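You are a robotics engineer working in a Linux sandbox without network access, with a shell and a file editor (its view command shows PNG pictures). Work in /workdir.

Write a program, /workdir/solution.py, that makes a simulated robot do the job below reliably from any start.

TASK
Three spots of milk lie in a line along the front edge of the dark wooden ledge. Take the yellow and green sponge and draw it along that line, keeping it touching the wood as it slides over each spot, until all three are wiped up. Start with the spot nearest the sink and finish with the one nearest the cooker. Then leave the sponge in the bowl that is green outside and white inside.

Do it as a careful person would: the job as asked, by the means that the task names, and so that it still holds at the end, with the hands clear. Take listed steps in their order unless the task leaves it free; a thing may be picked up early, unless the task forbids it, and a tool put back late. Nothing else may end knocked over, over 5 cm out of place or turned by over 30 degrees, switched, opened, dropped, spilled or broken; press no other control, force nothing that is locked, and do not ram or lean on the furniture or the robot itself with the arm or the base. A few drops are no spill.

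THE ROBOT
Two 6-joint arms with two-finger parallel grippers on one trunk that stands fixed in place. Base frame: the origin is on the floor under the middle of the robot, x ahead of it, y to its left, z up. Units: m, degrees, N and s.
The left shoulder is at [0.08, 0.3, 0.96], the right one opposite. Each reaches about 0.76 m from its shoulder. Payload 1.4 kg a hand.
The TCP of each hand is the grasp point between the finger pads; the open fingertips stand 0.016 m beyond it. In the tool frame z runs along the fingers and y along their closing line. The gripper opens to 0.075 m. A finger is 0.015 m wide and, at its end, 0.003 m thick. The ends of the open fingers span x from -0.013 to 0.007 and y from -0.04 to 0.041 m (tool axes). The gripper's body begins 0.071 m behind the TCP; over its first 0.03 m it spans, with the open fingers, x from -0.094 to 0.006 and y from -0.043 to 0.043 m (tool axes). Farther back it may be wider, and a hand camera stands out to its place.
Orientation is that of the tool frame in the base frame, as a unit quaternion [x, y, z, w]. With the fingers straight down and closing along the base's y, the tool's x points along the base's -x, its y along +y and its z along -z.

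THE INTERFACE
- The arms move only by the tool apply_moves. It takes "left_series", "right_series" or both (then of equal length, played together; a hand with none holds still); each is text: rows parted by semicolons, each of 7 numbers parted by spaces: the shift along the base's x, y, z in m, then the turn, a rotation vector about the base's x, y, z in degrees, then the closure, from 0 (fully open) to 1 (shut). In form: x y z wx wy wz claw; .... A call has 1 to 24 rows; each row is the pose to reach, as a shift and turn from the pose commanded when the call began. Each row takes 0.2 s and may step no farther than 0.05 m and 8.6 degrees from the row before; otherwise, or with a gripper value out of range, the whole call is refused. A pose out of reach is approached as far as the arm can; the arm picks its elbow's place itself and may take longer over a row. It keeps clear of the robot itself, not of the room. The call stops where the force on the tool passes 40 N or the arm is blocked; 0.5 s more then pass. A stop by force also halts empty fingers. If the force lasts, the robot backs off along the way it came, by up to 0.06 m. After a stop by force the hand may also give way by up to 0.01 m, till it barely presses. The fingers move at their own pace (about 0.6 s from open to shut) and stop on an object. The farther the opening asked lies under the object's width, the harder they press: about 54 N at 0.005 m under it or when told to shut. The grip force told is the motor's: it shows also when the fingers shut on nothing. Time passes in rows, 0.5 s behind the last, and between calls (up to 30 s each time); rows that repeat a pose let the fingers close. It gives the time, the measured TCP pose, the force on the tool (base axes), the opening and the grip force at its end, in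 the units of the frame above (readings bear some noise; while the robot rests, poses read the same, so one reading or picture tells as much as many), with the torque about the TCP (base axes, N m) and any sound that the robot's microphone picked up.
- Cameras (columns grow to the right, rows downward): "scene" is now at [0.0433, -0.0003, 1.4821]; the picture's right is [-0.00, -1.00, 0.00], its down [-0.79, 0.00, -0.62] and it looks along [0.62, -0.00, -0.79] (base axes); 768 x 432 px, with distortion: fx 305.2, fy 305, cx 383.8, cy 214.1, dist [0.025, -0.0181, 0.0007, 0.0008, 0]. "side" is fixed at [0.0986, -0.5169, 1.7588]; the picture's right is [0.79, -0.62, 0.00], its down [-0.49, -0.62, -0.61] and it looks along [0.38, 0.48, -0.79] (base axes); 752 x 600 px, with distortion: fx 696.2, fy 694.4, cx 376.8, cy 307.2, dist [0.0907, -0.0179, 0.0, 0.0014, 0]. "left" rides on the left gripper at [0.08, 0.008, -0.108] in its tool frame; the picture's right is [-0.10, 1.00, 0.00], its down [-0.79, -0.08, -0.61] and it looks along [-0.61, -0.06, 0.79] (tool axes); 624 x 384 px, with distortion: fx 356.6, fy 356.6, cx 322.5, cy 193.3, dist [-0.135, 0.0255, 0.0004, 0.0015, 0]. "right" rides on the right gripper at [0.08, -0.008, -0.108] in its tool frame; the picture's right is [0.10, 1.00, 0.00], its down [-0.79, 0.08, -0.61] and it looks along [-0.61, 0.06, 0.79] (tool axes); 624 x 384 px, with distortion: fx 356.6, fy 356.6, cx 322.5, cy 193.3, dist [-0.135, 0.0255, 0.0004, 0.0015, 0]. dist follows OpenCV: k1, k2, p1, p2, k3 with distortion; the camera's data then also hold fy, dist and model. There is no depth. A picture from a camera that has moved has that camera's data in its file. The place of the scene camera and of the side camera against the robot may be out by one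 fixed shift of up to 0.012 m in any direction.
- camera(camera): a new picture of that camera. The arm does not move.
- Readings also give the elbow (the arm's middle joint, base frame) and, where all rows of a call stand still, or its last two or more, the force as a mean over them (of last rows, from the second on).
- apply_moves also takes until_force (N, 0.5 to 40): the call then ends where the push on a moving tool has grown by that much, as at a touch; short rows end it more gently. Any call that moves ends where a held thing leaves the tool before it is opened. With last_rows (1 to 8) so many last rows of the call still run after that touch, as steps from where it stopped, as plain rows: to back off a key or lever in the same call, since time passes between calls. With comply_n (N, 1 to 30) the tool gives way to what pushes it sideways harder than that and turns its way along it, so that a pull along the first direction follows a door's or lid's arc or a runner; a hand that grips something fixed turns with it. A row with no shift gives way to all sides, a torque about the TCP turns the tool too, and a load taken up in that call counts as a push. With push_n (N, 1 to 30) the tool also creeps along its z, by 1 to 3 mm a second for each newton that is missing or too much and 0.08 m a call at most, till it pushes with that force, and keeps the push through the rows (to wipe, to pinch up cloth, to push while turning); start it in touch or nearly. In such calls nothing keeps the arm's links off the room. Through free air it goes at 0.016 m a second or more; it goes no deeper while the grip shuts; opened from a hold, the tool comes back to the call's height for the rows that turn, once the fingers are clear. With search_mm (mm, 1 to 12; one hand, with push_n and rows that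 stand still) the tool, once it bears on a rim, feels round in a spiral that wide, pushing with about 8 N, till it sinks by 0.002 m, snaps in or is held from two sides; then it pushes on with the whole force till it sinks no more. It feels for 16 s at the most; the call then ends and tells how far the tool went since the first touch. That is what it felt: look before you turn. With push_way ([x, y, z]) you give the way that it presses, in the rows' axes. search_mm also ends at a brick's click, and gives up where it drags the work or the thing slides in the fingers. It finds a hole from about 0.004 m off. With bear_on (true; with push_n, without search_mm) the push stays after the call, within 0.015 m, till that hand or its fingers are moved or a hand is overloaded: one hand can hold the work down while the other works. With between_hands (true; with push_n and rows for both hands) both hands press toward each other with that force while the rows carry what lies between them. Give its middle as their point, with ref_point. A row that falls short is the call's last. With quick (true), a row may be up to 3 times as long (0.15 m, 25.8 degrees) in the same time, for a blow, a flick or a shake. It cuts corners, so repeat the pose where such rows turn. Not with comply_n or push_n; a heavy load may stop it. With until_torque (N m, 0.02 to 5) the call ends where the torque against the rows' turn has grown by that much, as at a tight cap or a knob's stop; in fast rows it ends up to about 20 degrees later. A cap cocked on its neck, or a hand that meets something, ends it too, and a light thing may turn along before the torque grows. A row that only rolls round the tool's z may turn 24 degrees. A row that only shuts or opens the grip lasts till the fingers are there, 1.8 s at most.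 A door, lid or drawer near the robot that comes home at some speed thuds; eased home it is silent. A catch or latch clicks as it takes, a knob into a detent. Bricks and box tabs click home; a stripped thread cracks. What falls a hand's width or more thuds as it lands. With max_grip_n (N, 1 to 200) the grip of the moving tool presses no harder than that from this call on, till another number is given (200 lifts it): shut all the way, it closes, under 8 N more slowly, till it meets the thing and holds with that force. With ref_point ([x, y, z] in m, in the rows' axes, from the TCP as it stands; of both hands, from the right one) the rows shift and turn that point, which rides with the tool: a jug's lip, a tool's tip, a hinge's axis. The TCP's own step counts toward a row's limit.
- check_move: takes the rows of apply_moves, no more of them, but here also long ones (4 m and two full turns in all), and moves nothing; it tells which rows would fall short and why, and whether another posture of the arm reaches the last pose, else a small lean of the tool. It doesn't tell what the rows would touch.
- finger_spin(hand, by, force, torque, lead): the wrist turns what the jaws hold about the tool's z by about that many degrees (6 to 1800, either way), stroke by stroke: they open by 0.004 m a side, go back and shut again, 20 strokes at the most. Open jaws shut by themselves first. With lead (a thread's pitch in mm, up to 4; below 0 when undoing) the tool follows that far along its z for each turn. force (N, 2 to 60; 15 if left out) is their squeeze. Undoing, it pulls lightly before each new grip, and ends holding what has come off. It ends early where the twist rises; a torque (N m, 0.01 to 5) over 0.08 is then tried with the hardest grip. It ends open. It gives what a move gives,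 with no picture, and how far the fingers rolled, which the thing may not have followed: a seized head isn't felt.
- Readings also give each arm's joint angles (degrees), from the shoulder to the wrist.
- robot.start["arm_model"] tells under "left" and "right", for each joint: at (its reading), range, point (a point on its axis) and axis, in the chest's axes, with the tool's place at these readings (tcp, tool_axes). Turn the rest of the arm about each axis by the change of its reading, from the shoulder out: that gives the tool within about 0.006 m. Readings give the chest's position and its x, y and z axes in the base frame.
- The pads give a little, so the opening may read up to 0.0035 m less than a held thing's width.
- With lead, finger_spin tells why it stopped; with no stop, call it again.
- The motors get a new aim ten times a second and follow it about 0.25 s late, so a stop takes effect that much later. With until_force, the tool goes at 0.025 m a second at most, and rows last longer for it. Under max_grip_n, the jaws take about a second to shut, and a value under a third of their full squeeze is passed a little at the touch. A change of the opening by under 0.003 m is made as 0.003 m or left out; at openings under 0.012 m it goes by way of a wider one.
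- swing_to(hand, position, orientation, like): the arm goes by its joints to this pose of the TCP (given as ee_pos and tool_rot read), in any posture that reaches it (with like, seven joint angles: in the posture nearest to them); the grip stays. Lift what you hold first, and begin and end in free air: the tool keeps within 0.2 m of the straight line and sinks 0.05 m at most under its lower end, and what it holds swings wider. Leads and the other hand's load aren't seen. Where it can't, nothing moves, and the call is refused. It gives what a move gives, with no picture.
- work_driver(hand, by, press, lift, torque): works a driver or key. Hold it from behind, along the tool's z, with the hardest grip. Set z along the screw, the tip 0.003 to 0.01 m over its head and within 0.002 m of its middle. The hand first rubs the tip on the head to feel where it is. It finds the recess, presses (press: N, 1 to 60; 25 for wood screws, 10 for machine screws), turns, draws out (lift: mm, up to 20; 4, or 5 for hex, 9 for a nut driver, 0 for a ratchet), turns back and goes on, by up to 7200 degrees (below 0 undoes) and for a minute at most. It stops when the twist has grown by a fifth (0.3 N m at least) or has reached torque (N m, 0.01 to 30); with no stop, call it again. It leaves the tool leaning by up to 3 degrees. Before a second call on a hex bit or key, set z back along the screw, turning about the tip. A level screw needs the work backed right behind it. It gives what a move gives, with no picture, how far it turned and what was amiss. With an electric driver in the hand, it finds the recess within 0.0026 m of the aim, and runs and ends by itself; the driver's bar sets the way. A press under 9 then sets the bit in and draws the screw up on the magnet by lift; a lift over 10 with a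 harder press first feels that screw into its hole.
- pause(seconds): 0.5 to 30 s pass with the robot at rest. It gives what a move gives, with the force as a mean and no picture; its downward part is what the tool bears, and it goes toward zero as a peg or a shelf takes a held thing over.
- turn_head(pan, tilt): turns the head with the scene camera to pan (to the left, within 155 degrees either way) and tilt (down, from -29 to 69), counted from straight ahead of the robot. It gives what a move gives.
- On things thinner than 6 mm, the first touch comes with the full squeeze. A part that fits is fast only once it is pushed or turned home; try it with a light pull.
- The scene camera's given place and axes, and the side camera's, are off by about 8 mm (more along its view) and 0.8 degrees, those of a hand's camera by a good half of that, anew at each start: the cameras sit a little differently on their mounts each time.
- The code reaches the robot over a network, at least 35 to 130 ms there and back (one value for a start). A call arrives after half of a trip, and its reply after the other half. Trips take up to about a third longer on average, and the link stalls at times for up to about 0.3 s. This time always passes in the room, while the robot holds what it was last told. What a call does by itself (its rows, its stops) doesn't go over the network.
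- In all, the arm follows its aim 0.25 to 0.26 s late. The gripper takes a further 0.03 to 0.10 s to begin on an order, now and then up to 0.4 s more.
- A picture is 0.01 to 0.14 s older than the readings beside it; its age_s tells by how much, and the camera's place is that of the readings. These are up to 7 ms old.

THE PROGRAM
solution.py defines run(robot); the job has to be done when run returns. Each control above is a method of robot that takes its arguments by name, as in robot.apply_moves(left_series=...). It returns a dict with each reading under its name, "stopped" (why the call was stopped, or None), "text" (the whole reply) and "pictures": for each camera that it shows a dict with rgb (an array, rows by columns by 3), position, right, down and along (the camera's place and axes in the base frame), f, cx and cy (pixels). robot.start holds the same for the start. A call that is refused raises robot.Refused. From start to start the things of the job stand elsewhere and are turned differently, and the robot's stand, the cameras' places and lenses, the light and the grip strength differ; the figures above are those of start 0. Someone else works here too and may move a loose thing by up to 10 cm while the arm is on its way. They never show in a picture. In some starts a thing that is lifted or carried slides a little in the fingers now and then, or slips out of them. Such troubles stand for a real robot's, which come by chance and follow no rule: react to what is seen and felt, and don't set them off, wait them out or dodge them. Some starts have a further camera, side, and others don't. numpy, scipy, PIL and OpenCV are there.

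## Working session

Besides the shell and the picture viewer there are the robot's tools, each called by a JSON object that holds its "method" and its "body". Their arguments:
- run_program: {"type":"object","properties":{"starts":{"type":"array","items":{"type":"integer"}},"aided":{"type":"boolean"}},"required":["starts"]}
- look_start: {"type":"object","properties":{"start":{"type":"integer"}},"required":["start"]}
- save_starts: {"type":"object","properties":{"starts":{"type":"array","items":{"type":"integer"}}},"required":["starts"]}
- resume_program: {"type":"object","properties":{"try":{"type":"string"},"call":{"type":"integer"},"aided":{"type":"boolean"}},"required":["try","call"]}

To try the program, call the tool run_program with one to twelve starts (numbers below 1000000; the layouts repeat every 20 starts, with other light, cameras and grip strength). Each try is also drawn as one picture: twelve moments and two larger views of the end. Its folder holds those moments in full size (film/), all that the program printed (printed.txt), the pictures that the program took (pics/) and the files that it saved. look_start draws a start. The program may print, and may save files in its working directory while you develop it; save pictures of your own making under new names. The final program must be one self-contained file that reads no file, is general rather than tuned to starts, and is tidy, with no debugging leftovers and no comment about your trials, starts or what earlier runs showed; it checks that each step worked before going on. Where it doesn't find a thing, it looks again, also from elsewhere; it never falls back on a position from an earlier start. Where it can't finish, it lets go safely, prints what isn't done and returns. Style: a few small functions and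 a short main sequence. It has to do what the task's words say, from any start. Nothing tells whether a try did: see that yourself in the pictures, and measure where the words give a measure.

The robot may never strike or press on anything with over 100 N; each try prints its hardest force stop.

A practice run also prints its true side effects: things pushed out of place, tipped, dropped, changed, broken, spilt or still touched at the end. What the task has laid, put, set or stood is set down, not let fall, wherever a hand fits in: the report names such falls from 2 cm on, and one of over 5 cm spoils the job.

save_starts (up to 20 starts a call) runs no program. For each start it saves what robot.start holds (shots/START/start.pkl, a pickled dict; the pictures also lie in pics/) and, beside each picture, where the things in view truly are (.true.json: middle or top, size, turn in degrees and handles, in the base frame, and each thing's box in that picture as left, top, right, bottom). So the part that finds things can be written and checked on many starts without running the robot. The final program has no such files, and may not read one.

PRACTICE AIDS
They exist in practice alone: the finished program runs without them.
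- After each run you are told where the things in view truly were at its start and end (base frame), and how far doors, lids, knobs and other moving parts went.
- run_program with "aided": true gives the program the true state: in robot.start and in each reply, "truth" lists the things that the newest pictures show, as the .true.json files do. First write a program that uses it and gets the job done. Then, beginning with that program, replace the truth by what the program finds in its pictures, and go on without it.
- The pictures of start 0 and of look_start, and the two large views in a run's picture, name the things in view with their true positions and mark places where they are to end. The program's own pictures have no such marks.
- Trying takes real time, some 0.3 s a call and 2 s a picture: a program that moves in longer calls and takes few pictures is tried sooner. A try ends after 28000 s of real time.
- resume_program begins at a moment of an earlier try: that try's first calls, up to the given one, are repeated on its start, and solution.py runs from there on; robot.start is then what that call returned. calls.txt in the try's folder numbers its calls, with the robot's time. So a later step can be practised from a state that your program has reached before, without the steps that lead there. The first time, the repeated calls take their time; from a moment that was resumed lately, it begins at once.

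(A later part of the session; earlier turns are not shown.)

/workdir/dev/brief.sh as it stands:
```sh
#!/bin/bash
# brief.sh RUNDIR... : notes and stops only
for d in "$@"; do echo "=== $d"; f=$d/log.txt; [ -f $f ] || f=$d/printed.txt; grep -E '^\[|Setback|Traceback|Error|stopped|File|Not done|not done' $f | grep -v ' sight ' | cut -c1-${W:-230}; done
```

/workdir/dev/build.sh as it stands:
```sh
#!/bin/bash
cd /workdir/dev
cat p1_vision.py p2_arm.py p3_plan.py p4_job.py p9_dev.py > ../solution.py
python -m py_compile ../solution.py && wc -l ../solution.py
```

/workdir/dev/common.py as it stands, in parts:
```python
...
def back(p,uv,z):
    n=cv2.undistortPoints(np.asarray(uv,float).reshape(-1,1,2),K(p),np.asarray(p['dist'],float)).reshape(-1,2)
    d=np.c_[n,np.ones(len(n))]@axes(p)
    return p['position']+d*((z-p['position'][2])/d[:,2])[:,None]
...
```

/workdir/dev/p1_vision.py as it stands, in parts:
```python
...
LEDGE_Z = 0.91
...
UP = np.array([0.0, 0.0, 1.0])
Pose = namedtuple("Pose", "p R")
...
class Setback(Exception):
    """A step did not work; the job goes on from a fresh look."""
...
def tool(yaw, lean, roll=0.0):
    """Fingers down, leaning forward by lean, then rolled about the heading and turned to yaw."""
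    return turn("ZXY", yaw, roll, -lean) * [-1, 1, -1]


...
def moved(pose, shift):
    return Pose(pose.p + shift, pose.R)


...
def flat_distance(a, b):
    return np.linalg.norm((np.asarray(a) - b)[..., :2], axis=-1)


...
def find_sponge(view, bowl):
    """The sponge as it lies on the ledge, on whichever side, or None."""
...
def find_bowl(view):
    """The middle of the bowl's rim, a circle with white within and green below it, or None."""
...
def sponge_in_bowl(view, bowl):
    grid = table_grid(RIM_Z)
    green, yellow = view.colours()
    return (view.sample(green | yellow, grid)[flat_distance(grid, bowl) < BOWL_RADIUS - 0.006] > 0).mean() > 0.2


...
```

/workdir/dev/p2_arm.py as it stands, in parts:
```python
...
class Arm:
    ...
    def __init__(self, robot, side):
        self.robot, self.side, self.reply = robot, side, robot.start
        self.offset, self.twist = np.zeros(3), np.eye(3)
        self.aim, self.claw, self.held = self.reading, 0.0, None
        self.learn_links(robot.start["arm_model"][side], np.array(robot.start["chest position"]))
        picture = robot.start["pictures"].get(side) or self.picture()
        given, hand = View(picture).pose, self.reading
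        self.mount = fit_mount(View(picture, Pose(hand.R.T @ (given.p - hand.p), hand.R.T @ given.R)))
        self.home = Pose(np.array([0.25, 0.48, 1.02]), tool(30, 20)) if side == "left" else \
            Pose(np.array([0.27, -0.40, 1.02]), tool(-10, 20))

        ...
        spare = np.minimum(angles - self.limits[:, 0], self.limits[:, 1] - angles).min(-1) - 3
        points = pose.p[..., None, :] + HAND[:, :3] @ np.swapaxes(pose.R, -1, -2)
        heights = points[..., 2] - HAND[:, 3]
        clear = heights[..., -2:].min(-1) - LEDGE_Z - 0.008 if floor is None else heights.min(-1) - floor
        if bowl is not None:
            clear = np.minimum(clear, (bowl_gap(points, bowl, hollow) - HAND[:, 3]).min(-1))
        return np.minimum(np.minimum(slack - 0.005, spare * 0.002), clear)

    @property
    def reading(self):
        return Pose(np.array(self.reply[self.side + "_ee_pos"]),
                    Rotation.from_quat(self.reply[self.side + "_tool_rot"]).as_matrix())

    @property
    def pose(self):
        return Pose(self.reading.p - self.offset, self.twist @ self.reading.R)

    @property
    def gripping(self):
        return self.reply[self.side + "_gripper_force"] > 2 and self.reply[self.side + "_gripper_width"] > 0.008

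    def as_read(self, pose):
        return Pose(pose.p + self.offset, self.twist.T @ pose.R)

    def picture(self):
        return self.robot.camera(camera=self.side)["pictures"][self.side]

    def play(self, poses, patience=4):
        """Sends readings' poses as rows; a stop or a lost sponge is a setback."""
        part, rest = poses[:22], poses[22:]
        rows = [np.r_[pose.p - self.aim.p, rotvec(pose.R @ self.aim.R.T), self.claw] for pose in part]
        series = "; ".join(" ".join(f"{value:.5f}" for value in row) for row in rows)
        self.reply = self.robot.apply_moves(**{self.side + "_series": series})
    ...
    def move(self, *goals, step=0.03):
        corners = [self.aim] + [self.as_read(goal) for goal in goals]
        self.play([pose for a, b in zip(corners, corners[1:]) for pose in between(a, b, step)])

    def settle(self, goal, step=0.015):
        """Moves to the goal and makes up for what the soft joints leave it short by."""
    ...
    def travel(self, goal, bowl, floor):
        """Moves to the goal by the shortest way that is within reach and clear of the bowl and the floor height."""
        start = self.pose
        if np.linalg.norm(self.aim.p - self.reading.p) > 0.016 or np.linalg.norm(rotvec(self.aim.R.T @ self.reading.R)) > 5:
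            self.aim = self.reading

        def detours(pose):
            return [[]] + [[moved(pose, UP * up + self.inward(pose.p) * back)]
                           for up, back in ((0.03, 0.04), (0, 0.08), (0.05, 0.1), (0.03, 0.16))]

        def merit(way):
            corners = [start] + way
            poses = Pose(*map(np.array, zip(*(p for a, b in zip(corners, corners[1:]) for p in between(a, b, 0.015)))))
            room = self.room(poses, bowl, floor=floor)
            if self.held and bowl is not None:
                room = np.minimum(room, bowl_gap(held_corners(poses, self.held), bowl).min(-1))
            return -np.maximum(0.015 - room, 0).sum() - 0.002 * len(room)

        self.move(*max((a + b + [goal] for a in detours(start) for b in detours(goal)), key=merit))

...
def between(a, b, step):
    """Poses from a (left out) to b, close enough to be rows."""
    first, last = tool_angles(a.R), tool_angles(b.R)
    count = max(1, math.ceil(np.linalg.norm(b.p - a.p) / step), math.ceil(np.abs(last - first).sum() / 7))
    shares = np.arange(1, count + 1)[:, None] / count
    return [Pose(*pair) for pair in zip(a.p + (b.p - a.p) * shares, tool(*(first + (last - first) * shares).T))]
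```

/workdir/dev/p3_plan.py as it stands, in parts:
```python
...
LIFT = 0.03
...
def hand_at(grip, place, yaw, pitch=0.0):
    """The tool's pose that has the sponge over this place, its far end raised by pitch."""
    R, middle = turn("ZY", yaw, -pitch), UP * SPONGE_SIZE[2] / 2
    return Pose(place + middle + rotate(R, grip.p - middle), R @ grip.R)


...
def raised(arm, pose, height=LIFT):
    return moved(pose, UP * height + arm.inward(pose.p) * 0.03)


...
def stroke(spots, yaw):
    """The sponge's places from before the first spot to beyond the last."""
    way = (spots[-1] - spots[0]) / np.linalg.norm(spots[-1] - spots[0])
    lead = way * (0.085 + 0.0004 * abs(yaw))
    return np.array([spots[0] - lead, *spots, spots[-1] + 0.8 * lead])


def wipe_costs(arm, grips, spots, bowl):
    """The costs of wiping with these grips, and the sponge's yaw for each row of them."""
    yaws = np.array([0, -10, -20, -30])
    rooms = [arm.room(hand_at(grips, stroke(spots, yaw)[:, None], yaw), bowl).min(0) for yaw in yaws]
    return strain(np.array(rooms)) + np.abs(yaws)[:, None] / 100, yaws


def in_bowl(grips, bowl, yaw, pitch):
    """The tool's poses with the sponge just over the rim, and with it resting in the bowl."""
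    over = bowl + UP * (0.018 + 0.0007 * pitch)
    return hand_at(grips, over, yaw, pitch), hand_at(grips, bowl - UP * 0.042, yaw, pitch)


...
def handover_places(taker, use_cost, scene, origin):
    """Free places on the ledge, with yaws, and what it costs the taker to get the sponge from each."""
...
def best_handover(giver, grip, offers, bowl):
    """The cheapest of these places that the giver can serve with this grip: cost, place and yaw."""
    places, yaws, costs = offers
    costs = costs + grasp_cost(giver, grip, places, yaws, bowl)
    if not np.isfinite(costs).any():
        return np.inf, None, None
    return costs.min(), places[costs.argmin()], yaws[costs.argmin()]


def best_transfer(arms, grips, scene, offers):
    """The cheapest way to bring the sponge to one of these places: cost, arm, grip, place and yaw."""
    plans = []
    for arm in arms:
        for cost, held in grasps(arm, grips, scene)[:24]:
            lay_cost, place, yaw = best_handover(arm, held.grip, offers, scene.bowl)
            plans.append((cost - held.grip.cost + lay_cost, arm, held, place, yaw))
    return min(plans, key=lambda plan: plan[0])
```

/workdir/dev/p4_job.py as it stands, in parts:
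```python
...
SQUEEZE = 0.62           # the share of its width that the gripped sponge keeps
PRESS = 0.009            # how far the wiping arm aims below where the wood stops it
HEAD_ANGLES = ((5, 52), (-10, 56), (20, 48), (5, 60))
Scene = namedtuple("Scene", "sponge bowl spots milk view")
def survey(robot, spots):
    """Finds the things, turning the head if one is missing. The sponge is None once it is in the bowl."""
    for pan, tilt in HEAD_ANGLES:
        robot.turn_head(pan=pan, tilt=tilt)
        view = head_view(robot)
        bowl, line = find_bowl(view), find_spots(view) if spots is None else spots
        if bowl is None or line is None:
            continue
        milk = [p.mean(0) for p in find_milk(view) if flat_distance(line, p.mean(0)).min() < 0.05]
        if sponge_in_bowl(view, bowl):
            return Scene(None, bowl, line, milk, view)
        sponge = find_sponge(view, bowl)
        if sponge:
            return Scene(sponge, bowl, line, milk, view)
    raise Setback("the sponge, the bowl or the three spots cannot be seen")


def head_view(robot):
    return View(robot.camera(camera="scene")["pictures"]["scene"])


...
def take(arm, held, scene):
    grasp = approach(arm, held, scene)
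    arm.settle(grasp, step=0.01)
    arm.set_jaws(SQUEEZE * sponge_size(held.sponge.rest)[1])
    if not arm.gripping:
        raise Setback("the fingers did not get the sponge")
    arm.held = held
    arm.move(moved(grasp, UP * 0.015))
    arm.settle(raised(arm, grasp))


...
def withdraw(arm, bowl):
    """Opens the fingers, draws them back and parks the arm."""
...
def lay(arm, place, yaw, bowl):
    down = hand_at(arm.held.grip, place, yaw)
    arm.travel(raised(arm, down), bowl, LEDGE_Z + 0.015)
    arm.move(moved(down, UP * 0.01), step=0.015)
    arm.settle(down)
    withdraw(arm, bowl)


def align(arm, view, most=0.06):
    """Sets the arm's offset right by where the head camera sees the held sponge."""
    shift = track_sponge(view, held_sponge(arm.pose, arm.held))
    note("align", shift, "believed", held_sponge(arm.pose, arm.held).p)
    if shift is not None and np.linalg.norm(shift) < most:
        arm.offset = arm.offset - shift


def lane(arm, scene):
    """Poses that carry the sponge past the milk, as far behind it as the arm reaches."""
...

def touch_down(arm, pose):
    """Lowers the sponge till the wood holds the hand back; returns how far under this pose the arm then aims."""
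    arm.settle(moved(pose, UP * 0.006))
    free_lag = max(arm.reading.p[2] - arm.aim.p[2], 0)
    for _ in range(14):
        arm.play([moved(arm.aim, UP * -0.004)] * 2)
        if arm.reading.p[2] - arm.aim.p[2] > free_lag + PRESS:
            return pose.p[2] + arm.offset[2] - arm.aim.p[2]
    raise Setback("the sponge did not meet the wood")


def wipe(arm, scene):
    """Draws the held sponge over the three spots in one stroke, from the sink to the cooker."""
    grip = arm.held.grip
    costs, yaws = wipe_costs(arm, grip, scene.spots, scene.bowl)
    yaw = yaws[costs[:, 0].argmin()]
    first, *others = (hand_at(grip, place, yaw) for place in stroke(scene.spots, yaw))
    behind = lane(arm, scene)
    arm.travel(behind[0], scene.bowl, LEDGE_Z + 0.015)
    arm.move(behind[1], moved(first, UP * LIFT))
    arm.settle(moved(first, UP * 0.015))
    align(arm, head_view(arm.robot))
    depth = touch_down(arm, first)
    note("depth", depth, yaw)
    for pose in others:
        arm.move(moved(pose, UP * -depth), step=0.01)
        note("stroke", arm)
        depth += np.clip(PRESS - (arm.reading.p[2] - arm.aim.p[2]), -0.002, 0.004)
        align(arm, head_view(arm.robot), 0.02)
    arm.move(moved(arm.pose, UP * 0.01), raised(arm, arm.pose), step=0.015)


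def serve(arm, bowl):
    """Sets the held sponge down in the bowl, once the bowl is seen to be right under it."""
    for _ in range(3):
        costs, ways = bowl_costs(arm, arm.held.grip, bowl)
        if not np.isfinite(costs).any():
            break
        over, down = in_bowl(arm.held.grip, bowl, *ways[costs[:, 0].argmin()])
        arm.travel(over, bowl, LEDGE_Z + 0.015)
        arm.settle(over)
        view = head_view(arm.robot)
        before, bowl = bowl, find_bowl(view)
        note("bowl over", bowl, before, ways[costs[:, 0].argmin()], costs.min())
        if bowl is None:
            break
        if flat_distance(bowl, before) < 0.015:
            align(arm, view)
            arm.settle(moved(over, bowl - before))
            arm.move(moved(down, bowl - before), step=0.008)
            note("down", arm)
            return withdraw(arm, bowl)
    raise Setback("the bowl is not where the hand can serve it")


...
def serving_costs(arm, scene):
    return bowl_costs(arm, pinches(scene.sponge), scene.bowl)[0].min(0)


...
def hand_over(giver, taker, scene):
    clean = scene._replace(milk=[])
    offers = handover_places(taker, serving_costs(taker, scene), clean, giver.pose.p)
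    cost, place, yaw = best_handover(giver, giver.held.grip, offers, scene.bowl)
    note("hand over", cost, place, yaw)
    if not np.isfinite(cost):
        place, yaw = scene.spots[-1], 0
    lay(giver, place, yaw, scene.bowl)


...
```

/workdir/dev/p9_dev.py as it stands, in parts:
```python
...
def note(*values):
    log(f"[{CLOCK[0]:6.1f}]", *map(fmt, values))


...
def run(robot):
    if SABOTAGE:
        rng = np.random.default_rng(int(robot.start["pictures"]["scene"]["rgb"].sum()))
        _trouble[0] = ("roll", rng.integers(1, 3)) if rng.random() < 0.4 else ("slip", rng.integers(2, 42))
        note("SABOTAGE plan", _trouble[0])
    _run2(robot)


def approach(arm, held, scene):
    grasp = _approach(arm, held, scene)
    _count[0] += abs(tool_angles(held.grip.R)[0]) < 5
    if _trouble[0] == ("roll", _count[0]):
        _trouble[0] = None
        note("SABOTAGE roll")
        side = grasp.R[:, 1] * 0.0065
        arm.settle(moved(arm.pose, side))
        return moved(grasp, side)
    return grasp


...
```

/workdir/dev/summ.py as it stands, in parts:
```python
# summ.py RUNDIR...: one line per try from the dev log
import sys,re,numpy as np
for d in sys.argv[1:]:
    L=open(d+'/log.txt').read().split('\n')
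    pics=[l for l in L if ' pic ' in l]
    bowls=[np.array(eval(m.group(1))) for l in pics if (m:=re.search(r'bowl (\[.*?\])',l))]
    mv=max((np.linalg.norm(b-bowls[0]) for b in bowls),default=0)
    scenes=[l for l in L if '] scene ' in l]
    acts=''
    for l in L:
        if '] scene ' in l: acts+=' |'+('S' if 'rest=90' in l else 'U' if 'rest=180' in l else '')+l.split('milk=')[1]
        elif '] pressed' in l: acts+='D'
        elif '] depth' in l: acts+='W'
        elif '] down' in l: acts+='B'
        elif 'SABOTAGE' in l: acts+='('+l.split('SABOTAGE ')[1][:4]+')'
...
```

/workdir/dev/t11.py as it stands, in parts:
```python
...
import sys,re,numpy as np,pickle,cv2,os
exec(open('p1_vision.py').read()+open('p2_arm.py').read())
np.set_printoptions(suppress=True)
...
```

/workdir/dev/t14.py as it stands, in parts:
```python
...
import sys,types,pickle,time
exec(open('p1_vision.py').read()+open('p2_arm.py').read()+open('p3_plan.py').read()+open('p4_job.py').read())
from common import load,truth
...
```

```bash
cd /workdir/dev; python - <<'E'
s=open('p4_job.py').read()
def rep(a,b):
    global s
    assert s.count(a)==1,a
    s=s.replace(a,b)
rep("PRESS = 0.009 ","PRESS = 0.011 ")
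rep('''        if sponge_in_bowl(view, bowl):
            return Scene(None, bowl, line, milk, view)
        sponge = find_sponge(view, bowl)
        if sponge:
''','''        sponge = find_sponge(view, bowl)
        if sponge or sponge_in_bowl(view, bowl):
''')
rep('''    arm.held = held
    arm.move(moved(grasp''','''    arm.held, arm.first_force = held, arm.grip_force
    arm.move(moved(grasp''')
rep('''    arm.move(moved(down, UP * 0.01), step=0.015)
    arm.settle(down)
    withdraw(arm, bowl)
''','''    try:
        arm.move(moved(down, UP * 0.01), step=0.015)
        arm.settle(down)
    finally:
        withdraw(arm, bowl)
''')
a=s.index('def touch_down');b=s.index('def serve')
s=s[:a]+'''def touch_down(arm, pose):
    """Lowers the sponge till the wood holds the hand back."""
    arm.move(pose, step=0.006)
    for _ in range(12):
        if arm.lag[2] > PRESS + 0.001:
            return
        arm.play([moved(arm.aim, UP * -0.004)] * 2)
    raise Setback("the sponge did not meet the wood")


def slide(arm, corners):
    """Draws the sponge along the wood in short stretches, each aimed to keep it pressed and on its line."""
    for count, pose in enumerate(through(corners, 0.045)):
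        arm.offset = arm.offset + UP * (arm.pose.p - pose.p)[2]
        if count % 2 == 0:
            align(arm, head_view(arm.robot), 0.03)
        arm.move(moved(pose, [-arm.lag[0], 0, -PRESS]), step=0.01)
        note("stroke", arm, pose.p)


def wipe(arm, scene):
    """Draws the held sponge over the three spots in one stroke, from the sink to the cooker."""
    costs, yaws = wipe_costs(arm, arm.held.grip, scene.spots, scene.bowl)
    yaw = yaws[costs[:, 0].argmin()]
    corners = [hand_at(arm.held.grip, place, yaw) for place in stroke(scene.spots, yaw)]
    behind = lane(arm, scene)
    arm.travel(behind[0], scene.bowl, LEDGE_Z + 0.015)
    arm.move(behind[1], moved(corners[0], UP * LIFT))
    arm.settle(moved(corners[0], UP * 0.015))
    align(arm, head_view(arm.robot))
    touch_down(arm, corners[0])
    note("depth", arm, yaw)
    slide(arm, corners)
    arm.move(moved(arm.pose, UP * 0.01), raised(arm, arm.pose), step=0.015)


'''+s[b:]
rep('''        if not np.isfinite(costs).any():
            break
        over, down''','''        if not np.isfinite(costs).any() or not arm.firm:
            break
        over, down''')
rep('''            align(arm, view)
''','''            if arm.firm:
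                align(arm, view)
''')
rep('raise Setback("the bowl is not where the hand can serve it")','raise Setback("the bowl cannot be served with this grip")')
rep('''    clean = scene._replace(milk=[])
    offers = handover_places(taker, serving_costs(taker, scene), clean, giver.pose.p)
''','''    """Lays the sponge where the other arm can best take it for the bowl."""
    bowl = find_bowl(head_view(giver.robot))
    scene = scene._replace(milk=[], bowl=scene.bowl if bowl is None or flat_distance(bowl, scene.bowl) > 0.12 else bowl)
    offers = handover_places(taker, serving_costs(taker, scene), scene, giver.pose.p)
''')
rep('''    for arm in arms:
        arm.move(Pose(arm.pose.p + [-0.015, 0, 0.08], tool(0, 10)), arm.home)
''','')
open('p4_job.py','w').write(s)

s=open('p2_arm.py').read()
rep('''        self.aim, self.claw, self.held = self.reading, 0.0, None
''','''        self.aim, self.claw = self.reading, 0.0
        self.held, self.first_force = None, 0.0
''')
rep('''    @property
    def gripping(self):
        return self.reply[self.side + "_gripper_force"] > 2 and self.reply[self.side + "_gripper_width"] > 0.008
''','''    @property
    def lag(self):
        return self.reading.p - self.aim.p

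    @property
    def grip_force(self):
        return self.reply[self.side + "_gripper_force"]

    @property
    def gripping(self):
        return self.grip_force > 2 and self.reply[self.side + "_gripper_width"] > 0.008

    @property
    def firm(self):
        """The foam pushes back less once the sponge has slid towards the fingertips."""
        return self.grip_force > 0.6 * self.first_force
''')
rep('''        corners = [self.aim] + [self.as_read(goal) for goal in goals]
        self.play([pose for a, b in zip(corners, corners[1:]) for pose in between(a, b, step)])
''','''        self.play(through([self.aim] + [self.as_read(goal) for goal in goals], step))
''')
rep('''            corners = [start] + way
            poses = Pose(*map(np.array, zip(*(p for a, b in zip(corners, corners[1:]) for p in between(a, b, 0.015)))))
''','''            poses = Pose(*map(np.array, zip(*through([start] + way, 0.015))))
''')
rep("if np.linalg.norm(self.aim.p - self.reading.p) > 0.016 or","if np.linalg.norm(self.lag) > 0.016 or")
s=s.rstrip('\n')+'''


def through(corners, step):
    return [pose for a, b in zip(corners, corners[1:]) for pose in between(a, b, step)]
'''
open('p2_arm.py','w').write(s)
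s=open('p3_plan.py').read()
rep("over = bowl + UP * (0.018 + 0.0007 * pitch)","over = bowl + UP * (0.022 + 0.0007 * pitch)")
open('p3_plan.py','w').write(s)
E
sed -n '/^SABOTAGE/,$p' p9_dev.py | head -5
```

```text
SABOTAGE = True
_approach, _play, _count, _trouble = approach, Arm.play, [0, 0], [None]
_run2 = run
```

```bash
cd /workdir/dev; sed -i 's/("roll", rng.integers(1, 3)) if rng.random() < 0.4 else ("slip", rng.integers(2, 42))/("roll", 1) if rng.random() < 0.5 else ("slip", rng.integers(2, 42))/; s/side = grasp.R\[:, 1\] \* 0.0065/side = grasp.R[:, 1] * 0.008/' p9_dev.py; bash build.sh
```

```text
1064 ../solution.py
```

{"method": "run_program", "body": {"starts": [61,62,63,64,65,66,67,68,69,70,71,78], "aided": true}}

```text
start 61: the program ran to its end; ended at 144 s after 105 calls; force stops 0; side effects: none; picture: runs/014_start61/film.png
truly, at the start (base frame, m): sponge middle [0.559, -0.03, 0.926]; cereal bowl middle [0.51, -0.236, 0.944], turned -1.0 degrees; seasoning jar middle [0.693, 0.188, 0.973], turned -20.0 degrees; seasoning jar flip lid middle [0.693, 0.188, 1.04], turned to -0.0 degrees (shut 0.0, open 150.0); spinach leaf middle [0.746, 0.372, 0.918], turned -69.0 degrees
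truly, at the end (base frame, m): sponge middle [0.601, -0.214, 0.951]; cereal bowl middle [0.598, -0.213, 0.944], turned -2.0 degrees
truly, parts that move: seasoning jar flip lid turns from 0 (shut) to 150 (open) degrees: -0 at the start, -0 to -0 on the way, -0 at the end; salt canister spout turns from 0 (shut) to 60 (open) degrees: -0 at the start, -0 to -0 on the way, -0 at the end
Setback: the sponge does not lie where it was seen

start 62: the program ran to its end; ended at 114 s after 89 calls; force stops 0; side effects: none; picture: runs/014_start62/film.png
truly, at the start (base frame, m): sponge middle [0.441, -0.038, 0.926]; cereal bowl middle [0.497, -0.203, 0.944], turned 104.0 degrees; seasoning jar middle [0.693, 0.188, 0.973], turned -20.0 degrees; seasoning jar flip lid middle [0.693, 0.188, 1.04], turned to -0.0 degrees (shut 0.0, open 150.0); spinach leaf middle [0.746, 0.372, 0.918], turned -69.0 degrees
truly, at the end (base frame, m): sponge middle [0.496, -0.204, 0.95]; cereal bowl middle [0.497, -0.203, 0.944], turned 104.0 degrees; spinach leaf middle [0.722, -0.467, 0.979], turned 10.0 degrees; spinach leaf middle [0.729, -0.48, 0.98], turned -169.0 degrees
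truly, parts that move: seasoning jar flip lid turns from 0 (shut) to 150 (open) degrees: -0 at the start, -0 to -0 on the way, -0 at the end; salt canister spout turns from 0 (shut) to 60 (open) degrees: -0 at the start, -0 to -0 on the way, -0 at the end

start 63: the program ran to its end; ended at 209 s after 145 calls; force stops 0; side effects: none; picture: runs/014_start63/film.png
truly, at the start (base frame, m): sponge middle [0.533, 0.037, 0.926]; cereal bowl middle [0.456, -0.15, 0.944], turned 68.0 degrees; spinach leaf middle [0.672, -0.467, 0.979], turned 10.0 degrees; spinach leaf middle [0.679, -0.48, 0.98], turned -169.0 degrees; spinach leaf middle [0.689, -0.44, 0.971], turned -47.0 degrees; spinach leaf middle [0.686, -0.46, 0.968], turned -41.0 degrees; spinach leaf middle [0.685, -0.496, 0.968], turned 174.0 degrees; spinach leaf middle [0.693, -0.429, 0.977], turned -42.0 degrees; spinach leaf middle [0.68, -0.512, 0.974], turned -140.0 degrees; spinach leaf middle [0.692, -0.524, 0.967], turned -154.0 degrees; spinach leaf middle [0.717, -0.408, 0.973], turned 107.0 degrees; spinach leaf middle [0.718, -0.415, 0.975], turned 104.0 degrees; spinach leaf middle [0.704, -0.54, 0.972], turned -126.0 degrees; frying pan middle [0.674, -0.497, 0.979], turned -78.0 degrees; spinach leaf middle [0.712, -0.536, 0.973], turned -133.0 degrees; spinach leaf middle [0.729, -0.464, 0.971], turned -22.0 degrees
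truly, at the end (base frame, m): sponge middle [0.453, -0.148, 0.96]; cereal bowl middle [0.456, -0.15, 0.944], turned 68.0 degrees; spinach leaf middle [0.672, -0.467, 0.979], turned 10.0 degrees; spinach leaf middle [0.679, -0.48, 0.98], turned -169.0 degrees; spinach leaf middle [0.689, -0.44, 0.971], turned -47.0 degrees; spinach leaf middle [0.686, -0.46, 0.968], turned -41.0 degrees; spinach leaf middle [0.693, -0.429, 0.977], turned -42.0 degrees; spinach leaf middle [0.685, -0.496, 0.968], turned 174.0 degrees; spinach leaf middle [0.68, -0.512, 0.974], turned -140.0 degrees; spinach leaf middle [0.692, -0.524, 0.967], turned -154.0 degrees; spinach leaf middle [0.717, -0.408, 0.973], turned 107.0 degrees; spinach leaf middle [0.718, -0.415, 0.975], turned 104.0 degrees; spinach leaf middle [0.704, -0.54, 0.972], turned -126.0 degrees; spinach leaf middle [0.696, 0.372, 0.918], turned -69.0 degrees
truly, parts that move: salt canister spout turns from 0 (shut) to 60 (open) degrees: -0 at the start, -0 to -0 on the way, -0 at the end; seasoning jar flip lid turns from 0 (shut) to 150 (open) degrees: -0 at the start, -0 to -0 on the way, -0 at the end
Setback: the fingers did not get the sponge
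Setback: the sponge does not lie where it was seen
Setback: the sponge does not lie where it was seen
Setback: the sponge does not lie where it was seen

start 64: the program ran to its end; ended at 143 s after 109 calls; force stops 0; side effects: none; picture: runs/014_start64/film.png
truly, at the start (base frame, m): sponge middle [0.631, -0.108, 0.926]; cereal bowl middle [0.619, -0.294, 0.944], turned 89.0 degrees
truly, at the end (base frame, m): sponge middle [0.621, -0.293, 0.951]; cereal bowl middle [0.619, -0.294, 0.944], turned 89.0 degrees
truly, parts that move: salt canister spout turns from 0 (shut) to 60 (open) degrees: -0 at the start, -0 to -0 on the way, -0 at the end; seasoning jar flip lid turns from 0 (shut) to 150 (open) degrees: -0 at the start, -0 to -0 on the way, -0 at the end; egg carton lid turns from 0 (shut) to 165 (open) degrees: 6.9 at the start, 6.9 to 6.9 on the way, 6.9 at the end
Setback: the sponge slipped out of the fingers

start 65: the program ran to its end; ended at 150 s after 113 calls; force stops 0; side effects: none; picture: runs/014_start65/film.png
truly, at the start (base frame, m): sponge middle [0.503, -0.057, 0.926]; cereal bowl middle [0.52, -0.212, 0.944], turned 11.0 degrees; seasoning jar middle [0.693, 0.138, 0.973], turned -20.0 degrees; spinach leaf middle [0.746, 0.322, 0.918], turned -69.0 degrees; seasoning jar flip lid middle [0.693, 0.138, 1.04], turned to -0.0 degrees (shut 0.0, open 150.0)
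truly, at the end (base frame, m): sponge middle [0.516, -0.211, 0.96]; cereal bowl middle [0.52, -0.212, 0.944], turned 11.0 degrees
truly, parts that move: seasoning jar flip lid turns from 0 (shut) to 150 (open) degrees: -0 at the start, -0 to -0 on the way, -0 at the end; salt canister spout turns from 0 (shut) to 60 (open) degrees: -0 at the start, -0 to -0 on the way, -0 at the end
Setback: the fingers did not get the sponge

start 66: the program ran to its end; ended at 143 s after 109 calls; force stops 0; side effects: none; picture: runs/014_start66/film.png
truly, at the start (base frame, m): sponge middle [0.5, -0.06, 0.926]; cereal bowl middle [0.462, -0.235, 0.944], turned 171.0 degrees; spinach leaf middle [0.722, -0.517, 0.979], turned 10.0 degrees; spinach leaf middle [0.739, -0.49, 0.971], turned -47.0 degrees; spinach leaf middle [0.729, -0.53, 0.98], turned -169.0 degrees; spinach leaf middle [0.743, -0.479, 0.977], turned -42.0 degrees; spinach leaf middle [0.73, -0.562, 0.974], turned -140.0 degrees; spinach leaf middle [0.767, -0.458, 0.973], turned 107.0 degrees; spinach leaf middle [0.768, -0.465, 0.975], turned 104.0 degrees; spinach leaf middle [0.779, -0.514, 0.971], turned -22.0 degrees; spinach leaf middle [0.754, -0.59, 0.972], turned -126.0 degrees; frying pan middle [0.724, -0.547, 0.979], turned -78.0 degrees; seasoning jar middle [0.693, 0.138, 0.973], turned -20.0 degrees; spinach leaf middle [0.762, -0.586, 0.973], turned -133.0 degrees; spinach leaf middle [0.786, -0.532, 0.98], turned -57.0 degrees; spinach leaf middle [0.807, -0.453, 0.973], turned 84.0 degrees
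truly, at the end (base frame, m): sponge middle [0.46, -0.234, 0.951]; cereal bowl middle [0.462, -0.235, 0.944], turned 171.0 degrees
truly, parts that move: salt canister spout turns from 0 (shut) to 60 (open) degrees: -0 at the start, -0 to -0 on the way, -0 at the end; seasoning jar flip lid turns from 0 (shut) to 150 (open) degrees: -0 at the start, -0 to -0 on the way, -0 at the end

start 67: the program ran to its end; ended at 169 s after 116 calls; force stops 0; side effects: none; picture: runs/014_start67/film.png
truly, at the start (base frame, m): sponge middle [0.579, 0.012, 0.926]; cereal bowl middle [0.572, -0.18, 0.944], turned -32.0 degrees; seasoning jar middle [0.693, 0.188, 0.973], turned -20.0 degrees; seasoning jar flip lid middle [0.693, 0.188, 1.04], turned to -0.0 degrees (shut 0.0, open 150.0); spinach leaf middle [0.746, 0.372, 0.918], turned -69.0 degrees
truly, at the end (base frame, m): sponge middle [0.57, -0.16, 0.958]; cereal bowl middle [0.572, -0.18, 0.944], turned -32.0 degrees
truly, parts that move: seasoning jar flip lid turns from 0 (shut) to 150 (open) degrees: -0 at the start, -0 to -0 on the way, -0 at the end; salt canister spout turns from 0 (shut) to 60 (open) degrees: -0 at the start, -0 to -0 on the way, -0 at the end
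Setback: the fingers did not get the sponge
Setback: the sponge does not lie where it was seen
Setback: the sponge slipped out of the fingers

start 68: the program ran to its end; ended at 160 s after 121 calls; force stops 0; side effects: none; picture: runs/014_start68/film.png
truly, at the start (base frame, m): sponge middle [0.517, -0.097, 0.926]; cereal bowl middle [0.65, -0.242, 0.944], turned 71.0 degrees
truly, at the end (base frame, m): sponge middle [0.652, -0.241, 0.961]; cereal bowl middle [0.65, -0.242, 0.944], turned 70.0 degrees
truly, parts that move: salt canister spout turns from 0 (shut) to 60 (open) degrees: -0 at the start, -0 to -0 on the way, -0 at the end; seasoning jar flip lid turns from 0 (shut) to 150 (open) degrees: -0 at the start, -0 to -0 on the way, -0 at the end
Setback: the fingers did not get the sponge

start 69: the program ran to its end; ended at 185 s after 147 calls; force stops 0; side effects: none; picture: runs/014_start69/film.png
truly, at the start (base frame, m): sponge middle [0.473, -0.028, 0.926]; cereal bowl middle [0.516, -0.178, 0.944], turned -88.0 degrees; seasoning jar middle [0.693, 0.188, 0.973], turned -20.0 degrees; seasoning jar flip lid middle [0.693, 0.188, 1.04], turned to -0.0 degrees (shut 0.0, open 150.0); spinach leaf middle [0.746, 0.372, 0.918], turned -69.0 degrees
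truly, at the end (base frame, m): sponge middle [0.517, -0.18, 0.951]; cereal bowl middle [0.516, -0.178, 0.944], turned -88.0 degrees; spinach leaf middle [0.722, -0.467, 0.979], turned 10.0 degrees
truly, parts that move: seasoning jar flip lid turns from 0 (shut) to 150 (open) degrees: -0 at the start, -0 to -0 on the way, -0 at the end; salt canister spout turns from 0 (shut) to 60 (open) degrees: -0 at the start, -0 to -0 on the way, -0 at the end
Setback: stopped in row 3 (left hand): the held thing left the tool; the commanded pose is now the measured one

start 70: the program ran to its end; ended at 137 s after 99 calls; force stops 0; side effects: none; picture: runs/014_start70/film.png
truly, at the start (base frame, m): sponge middle [0.495, -0.034, 0.926]; cereal bowl middle [0.668, -0.113, 0.944], turned -10.0 degrees
truly, at the end (base frame, m): sponge middle [0.667, -0.14, 0.953]; cereal bowl middle [0.668, -0.126, 0.944], turned -17.0 degrees
truly, parts that move: salt canister spout turns from 0 (shut) to 60 (open) degrees: -0 at the start, -0 to -0 on the way, -0 at the end; seasoning jar flip lid turns from 0 (shut) to 150 (open) degrees: -0 at the start, -0 to -0 on the way, -0 at the end
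Setback: the sponge is out of reach for this grip

start 71: the program ran to its end; ended at 225 s after 177 calls; force stops 0; side effects: sponge was laid on the spill, not wiped over it; picture: runs/014_start71/film.png
truly, at the start (base frame, m): sponge middle [0.539, -0.12, 0.926]; cereal bowl middle [0.548, -0.305, 0.944], turned 158.0 degrees; spinach leaf middle [0.746, 0.272, 0.918], turned -69.0 degrees; seasoning jar middle [0.693, 0.088, 0.973], turned -20.0 degrees
truly, at the end (base frame, m): sponge middle [0.495, -0.103, 0.926]; cereal bowl middle [0.548, -0.305, 0.944], turned 158.0 degrees
truly, parts that move: salt canister spout turns from 0 (shut) to 60 (open) degrees: -0 at the start, -0 to -0 on the way, -0 at the end; seasoning jar flip lid turns from 0 (shut) to 150 (open) degrees: -0 at the start, -0 to -0 on the way, -0 at the end
Setback: the fingers did not get the sponge
Setback: the sponge, the bowl or the three spots cannot be seen
Setback: the sponge, the bowl or the three spots cannot be seen
Setback: the sponge, the bowl or the three spots cannot be seen
Setback: the sponge, the bowl or the three spots cannot be seen
Setback: the sponge, the bowl or the three spots cannot be seen
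Setback: the sponge, the bowl or the three spots cannot be seen
Setback: the sponge, the bowl or the three spots cannot be seen
Setback: the sponge, the bowl or the three spots cannot be seen
Setback: the sponge, the bowl or the three spots cannot be seen
Setback: the sponge, the bowl or the three spots cannot be seen
Setback: the sponge, the bowl or the three spots cannot be seen
Setback: the sponge, the bowl or the three spots cannot be seen
Not done: the milk is not all wiped up.
Not done: the sponge is not in the bowl.

start 78: the program ran to its end; ended at 100 s after 64 calls; force stops 0; side effects: sponge was laid on the spill, not wiped over it; picture: runs/014_start78/film.png
truly, at the start (base frame, m): sponge middle [0.51, -0.151, 0.926]; cereal bowl middle [0.678, -0.261, 0.944], turned 82.0 degrees
truly, at the end (base frame, m): sponge middle [0.496, -0.089, 0.926]; cereal bowl middle [0.678, -0.261, 0.944], turned 82.0 degrees; salt canister spout middle [0.772, 0.036, 1.047], turned to -0.0 degrees (shut 0.0, open 60.0); salt canister middle [0.78, 0.055, 0.979], turned -24.0 degrees; seasoning jar middle [0.743, 0.138, 0.973], turned -20.0 degrees; seasoning jar flip lid middle [0.743, 0.138, 1.04], turned to -0.0 degrees (shut 0.0, open 150.0); table fork middle [0.832, -0.082, 0.956], turned -50.0 degrees; black plastic bowl middle [0.857, -0.112, 0.939], turned -90.0 degrees
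truly, parts that move: salt canister spout turns from 0 (shut) to 60 (open) degrees: -0 at the start, -0 to -0 on the way, -0 at the end; seasoning jar flip lid turns from 0 (shut) to 150 (open) degrees: -0 at the start, -0 to -0 on the way, -0 at the end
Setback: the sponge does not lie where it was seen
Setback: the fingers did not get the sponge
solution.py:256: RuntimeWarning: invalid value encountered in divide
  return np.r_[e / np.sqrt(1 + e * e), 0.7 * x]
Traceback (most recent call last):
  File "solution.py", line 1020, in run
    _run(Spy(robot))
    ~~~~^^^^^^^^^^^^
  File "solution.py", line 921, in run
    if fetch(left, right, scene, wiping_costs(left, scene)):
       ~~~~~^^^^^^^^^^^^^^^^^^^^^^^^^^^^^^^^^^^^^^^^^^^^^^^
  File "solution.py", line 877, in fetch
    take(arm, held, scene)
    ~~~~^^^^^^^^^^^^^^^^^^
  File "solution.py", line 739, in take
    grasp = approach(arm, held, scene)
  File "solution.py", line 1042, in approach
    grasp = _approach(arm, held, scene)
  File "solution.py", line 730, in approach
    arm.sight(sponge, 0.014)
    ~~~~~~~~~^^^^^^^^^^^^^^^
  File "solution.py", line 1000, in spy_sight
    return sight(self, *a, **k)
  File "solution.py", line 527, in sight
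    seen, share = fit.refine(fit.search([guess], cube(reach, 19), 15), [0.02] * 3, [4] * 3, 1.5)
                  ~~~~~~~~~~^^^^^^^^^^^^^^^^^^^^^^^^^^^^^^^^^^^^^^^^^^^^^^^^^^^^^^^^^^^^^^^^^^^^
  File "solution.py", line 1007, in spy_refine
    out = refine(self, *a, **k)
  File "solution.py", line 263, in refine
    x = least_squares(residuals, x, slopes, args=(outlines, scale), max_nfev=15).x
        ~~~~~~~~~~~~~^^^^^^^^^^^^^^^^^^^^^^^^^^^^^^^^^^^^^^^^^^^^^^^^^^^^^^^^^^^
ValueError: Residuals are not finite in the initial point.
```

```bash
cd /workdir; python dev/summ.py runs/014_*; W=200 bash dev/brief.sh runs/014_start71 runs/014_start78 | grep -v -E 'cannot be seen|^\[   *(carry|slide)'; grep -n -E ' sight ' runs/014_start78/log.txt | cut -c1-150
```

```text
014_start61 bowl moved 0.091 minshare 0.06 (plan) |3! |3D |3W(slip) |0B |0
014_start62 bowl moved 0.000 minshare 0.94 (plan) |3W(slip) |0B |0
014_start63 bowl moved 0.000 minshare 0.47 (plan) |3(roll)! |S3! |S3! |S3! |S3D |S3W |S0B |0
014_start64 bowl moved 0.000 minshare 0.79 (plan) |3D |3W |0(slip)! |0
014_start65 bowl moved 0.000 minshare 0.59 (plan) |3(roll)! |S3W |S0B |0
014_start66 bowl moved 0.000 minshare 0.92 (plan) |3 |3W(slip) |0B |0
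014_start67 bowl moved 0.000 minshare 0.44 (plan) |3D |3W |0! |S0! |S0(slip)! |0
014_start68 bowl moved 0.000 minshare 0.63 (plan) |3(roll)! |S3 |S3W |S0B |0
014_start69 bowl moved 0.000 minshare 0.97 (plan) |3W~~~~~~~~~~~~!~(slip) |1W |0B |0
014_start70 bowl moved 0.013 minshare 0.93 (plan) |3! |3(roll)W |0B |0
014_start71 bowl moved 0.000 minshare 0.65 (plan) |3D |3(roll)! |S3D |U3D!!!!!!!!!!!!
014_start78 bowl moved 0.000 minshare 0.16 (plan) |3D |3! |3(roll)! |S3D |3
=== runs/014_start71
[   0.0] SABOTAGE plan (roll, 1)
[  10.7] scene sponge=Sponge(p=array([ 0.5291, -0.1137,  0.91  ]), yaw=111.12844049424143, rest=0) bowl=[ 0.544 -0.297  0.978] spots=[[0.469, 0.249], [0.472, 0.127], [0.471, 0.005]] milk=3
[  10.7] fetch left 2.144 Held(ang=[-0. 45.  0.] p=[-0.024   0.      0.0233] yaw=-69 rest=0) 
[  27.4] pressed right pose=[ 0.5498 -0.1058  0.9584] ang=[21.  33.6 -0.1] lag=[11.4  4.3 17. ] F=[6.5, 2.6, 5.0] w=0.0551 gf=0.5
[  29.2] dragged right pose=[ 0.5214 -0.0946  0.9596] ang=[48.3 34.7 -3.8] lag=[24.4 -2.2 18.2] F=[7.4, 0.9, 3.9] w=0.0551 gf=0.9
[  37.6] scene sponge=Sponge(p=array([ 0.5236, -0.1089,  0.91  ]), yaw=138.5713879258538, rest=0) bowl=[ 0.544 -0.298  0.978] spots=[[0.469, 0.249], [0.472, 0.127], [0.471, 0.005]] milk=3
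[  37.6] fetch left 1.062 Held(ang=[-0. 42.  0.] p=[-0.014   0.      0.0236] yaw=-41 rest=0) 
[  49.3] SABOTAGE roll
[  57.9] Setback: the fingers did not get the sponge
[  67.2] scene sponge=Sponge(p=array([ 0.5396, -0.1269,  0.91  ]), yaw=-66.85335672681396, rest=90) bowl=[ 0.545 -0.298  0.978] spots=[[0.469, 0.249], [0.472, 0.127], [0.471, 0.005]] milk=3
[  67.2] fetch left inf Held(ang=[-0. -0.  0.] p=[-0.004   0.      0.0292] yaw=-67 rest=90) 
[  78.1] pressed right pose=[ 0.551  -0.1227  0.9859] ang=[23.3 41.2  0.1] lag=[ 9.6  3.4 14. ] F=[5.2, 1.7, 4.3] w=0.0551 gf=0.0
[  81.1] dragged right pose=[ 0.4659 -0.1002  0.9724] ang=[39.4 38.6 -0.5] lag=[ 3.7 -1.5  0.5] F=[3.7, 0.7, 0.5] w=0.0551 gf=0.0
[  95.6] scene sponge=Sponge(p=array([ 0.5263, -0.0872,  0.91  ]), yaw=98.27902617988181, rest=180) bowl=[ 0.544 -0.296  0.978] spots=[[0.469, 0.249], [0.472, 0.127], [0.471, 0.005]] milk=3
[  95.6] fetch left 3.681 Held(ang=[-0. 45.  5.] p=[-0.024   0.      0.0252] yaw=-82 rest=-180) 
[ 110.2] pressed right pose=[ 0.5465 -0.0821  0.9587] ang=[ 8.3 33.6  1. ] lag=[10.4  3.7 17.4] F=[9.0, 4.4, 6.3] w=0.0551 gf=0.2
[ 112.6] dragged right pose=[ 0.492  -0.0877  0.9615] ang=[28.9 36.3 -0.6] lag=[22.7  7.3 20.2] F=[5.8, 3.8, 4.5] w=0.0551 gf=0.1
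=== runs/014_start78
[   0.0] SABOTAGE plan (roll, 1)
[  10.1] scene sponge=Sponge(p=array([ 0.4999, -0.1573,  0.91  ]), yaw=102.40300145456537, rest=0) bowl=[ 0.669 -0.268  0.978] spots=[[0.524, 0.285], [0.525, 0.164], [0.522, 0.043]] milk=3
[  10.1] fetch left 3.199 Held(ang=[-0. 45.  5.] p=[-0.024   0.      0.0252] yaw=-78 rest=0) 
[  21.6] pressed right pose=[ 0.5249 -0.1499  0.9571] ang=[12.5 34.2  0.1] lag=[15.3  5.2 15.7] F=[5.2, 2.2, 5.3] w=0.055 gf=0.7
[  24.4] dragged right pose=[ 0.5036 -0.0803  0.9462] ang=[29.2 31.1 -0.7] lag=[ 1.3 -5.3  4.8] F=[-6.8, -4.8, -1.3] w=0.055 gf=0.1
[  32.5] scene sponge=Sponge(p=array([ 0.4648, -0.1176,  0.91  ]), yaw=108.55454881464796, rest=0) bowl=[ 0.67  -0.269  0.978] spots=[[0.524, 0.285], [0.525, 0.164], [0.522, 0.043]] milk=3
[  32.5] fetch left 0.563 Held(ang=[-0. 38.  0.] p=[-0.004   0.      0.0239] yaw=-71 rest=0) 
[  39.4] Setback: the sponge does not lie where it was seen
[  46.9] scene sponge=Sponge(p=array([ 0.4649, -0.1178,  0.91  ]), yaw=108.34381440484695, rest=0) bowl=[ 0.67  -0.269  0.978] spots=[[0.524, 0.285], [0.525, 0.164], [0.522, 0.043]] milk=3
[  46.9] fetch left 0.567 Held(ang=[-0. 42.  0.] p=[-0.004   0.      0.0236] yaw=-72 rest=0) 
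[  56.0] SABOTAGE roll
[  62.9] Setback: the fingers did not get the sponge
[  71.6] scene sponge=Sponge(p=array([ 0.4783, -0.1417,  0.91  ]), yaw=-76.51331627170062, rest=90) bowl=[ 0.669 -0.269  0.978] spots=[[0.524, 0.285], [0.525, 0.164], [0.522, 0.043]] milk=3
[  71.6] fetch left 1.857 Held(ang=[-0. 45.  0.] p=[-0.024   0.      0.0295] yaw=-77 rest=90) 
[  81.6] pressed right pose=[ 0.485  -0.1381  0.9898] ang=[13.6 40.9  0.5] lag=[ 4.8  3.1 17.9] F=[-0.3, -0.2, 4.1] w=0.055 gf=0.1
[  84.0] dragged right pose=[ 0.4953 -0.0798  0.9747] ang=[49.5 38.6 -0.2] lag=[ 0.3 -1.3  2.8] F=[-3.7, -1.8, -1.4] w=0.055 gf=0.0
[  91.6] scene sponge=Sponge(p=array([ 0.4884, -0.0961,  0.91  ]), yaw=138.96180921018342, rest=0) bowl=[ 0.67  -0.269  0.978] spots=[[0.524, 0.285], [0.525, 0.164], [0.522, 0.043]] milk=3
[  91.6] fetch left 0.222 Held(ang=[-0. 38.  0.] p=[-0.004   0.      0.0239] yaw=-41 rest=0) 
13:[  15.3] sight offset [18.9  7.4 -6.6] twist [ 0.5 -2.1 -1.8] share 1.000 right pose=[ 0.4606 -0.171   1.0036] ang=[10.7 31.8  0.3] lag=[-1.6  0.8 
18:[  18.8] sight offset [17.2  7.6 -7.3] twist [ 0.3 -1.7 -1.8] share 0.814 right pose=[ 0.5113 -0.1555  0.9708] ang=[12.4 29.8 -0.1] lag=[ 1.1 -1.1 
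36:[  39.4] sight offset [0. 0. 0.] twist [0. 0. 0.] share 0.157 left pose=[ 0.4343 -0.0653  0.9961] ang=[-71.1  38.4   0.5] lag=[0.6 2.3 3.2] F=[-9.6
47:[  53.4] sight offset [ 10.2 -10.7   6.5] twist [2.7 2.3 2.9] share 0.914 left pose=[ 0.4223 -0.0503  0.989 ] ang=[-68.1  39.1  -0.6] lag=[-0.   3.
51:[  56.0] sight offset [10.2 -9.7  7.6] twist [2.5 2.  3.2] share 0.850 left pose=[ 0.4549 -0.0855  0.9676] ang=[-70.6  42.3   0.1] lag=[-0.   2.1  
71:[  76.6] sight offset [ 8.   7.2 -8.5] twist [-1.1  3.8  1.7] share 0.736 right pose=[ 0.4572 -0.1533  1.026 ] ang=[17.  31.6  0.3] lag=[-4.1 -1.9 
75:[  79.0] sight offset [10.4  7.6 -5.2] twist [-1.1  2.9  2. ] share 0.643 right pose=[ 0.4771 -0.1419  0.9985] ang=[14.1 39.1  0.3] lag=[-0.2 -1.4 
93:[  98.1] sight offset [11.6 -5.6  6.2] twist [1.9 1.7 3.5] share 0.914 left pose=[ 0.4435 -0.0562  0.9976] ang=[-39.9  39.2  -0.1] lag=[1.6 3.6 3.3
96:[  99.5] sight offset [11.6 -5.6  6.2] twist [1.9 1.7 3.5] share 0.914 left pose=[ 0.4664 -0.0761  0.97  ] ang=[-40.5  38.7  -0.1] lag=[ 1.1 -0.1  
```

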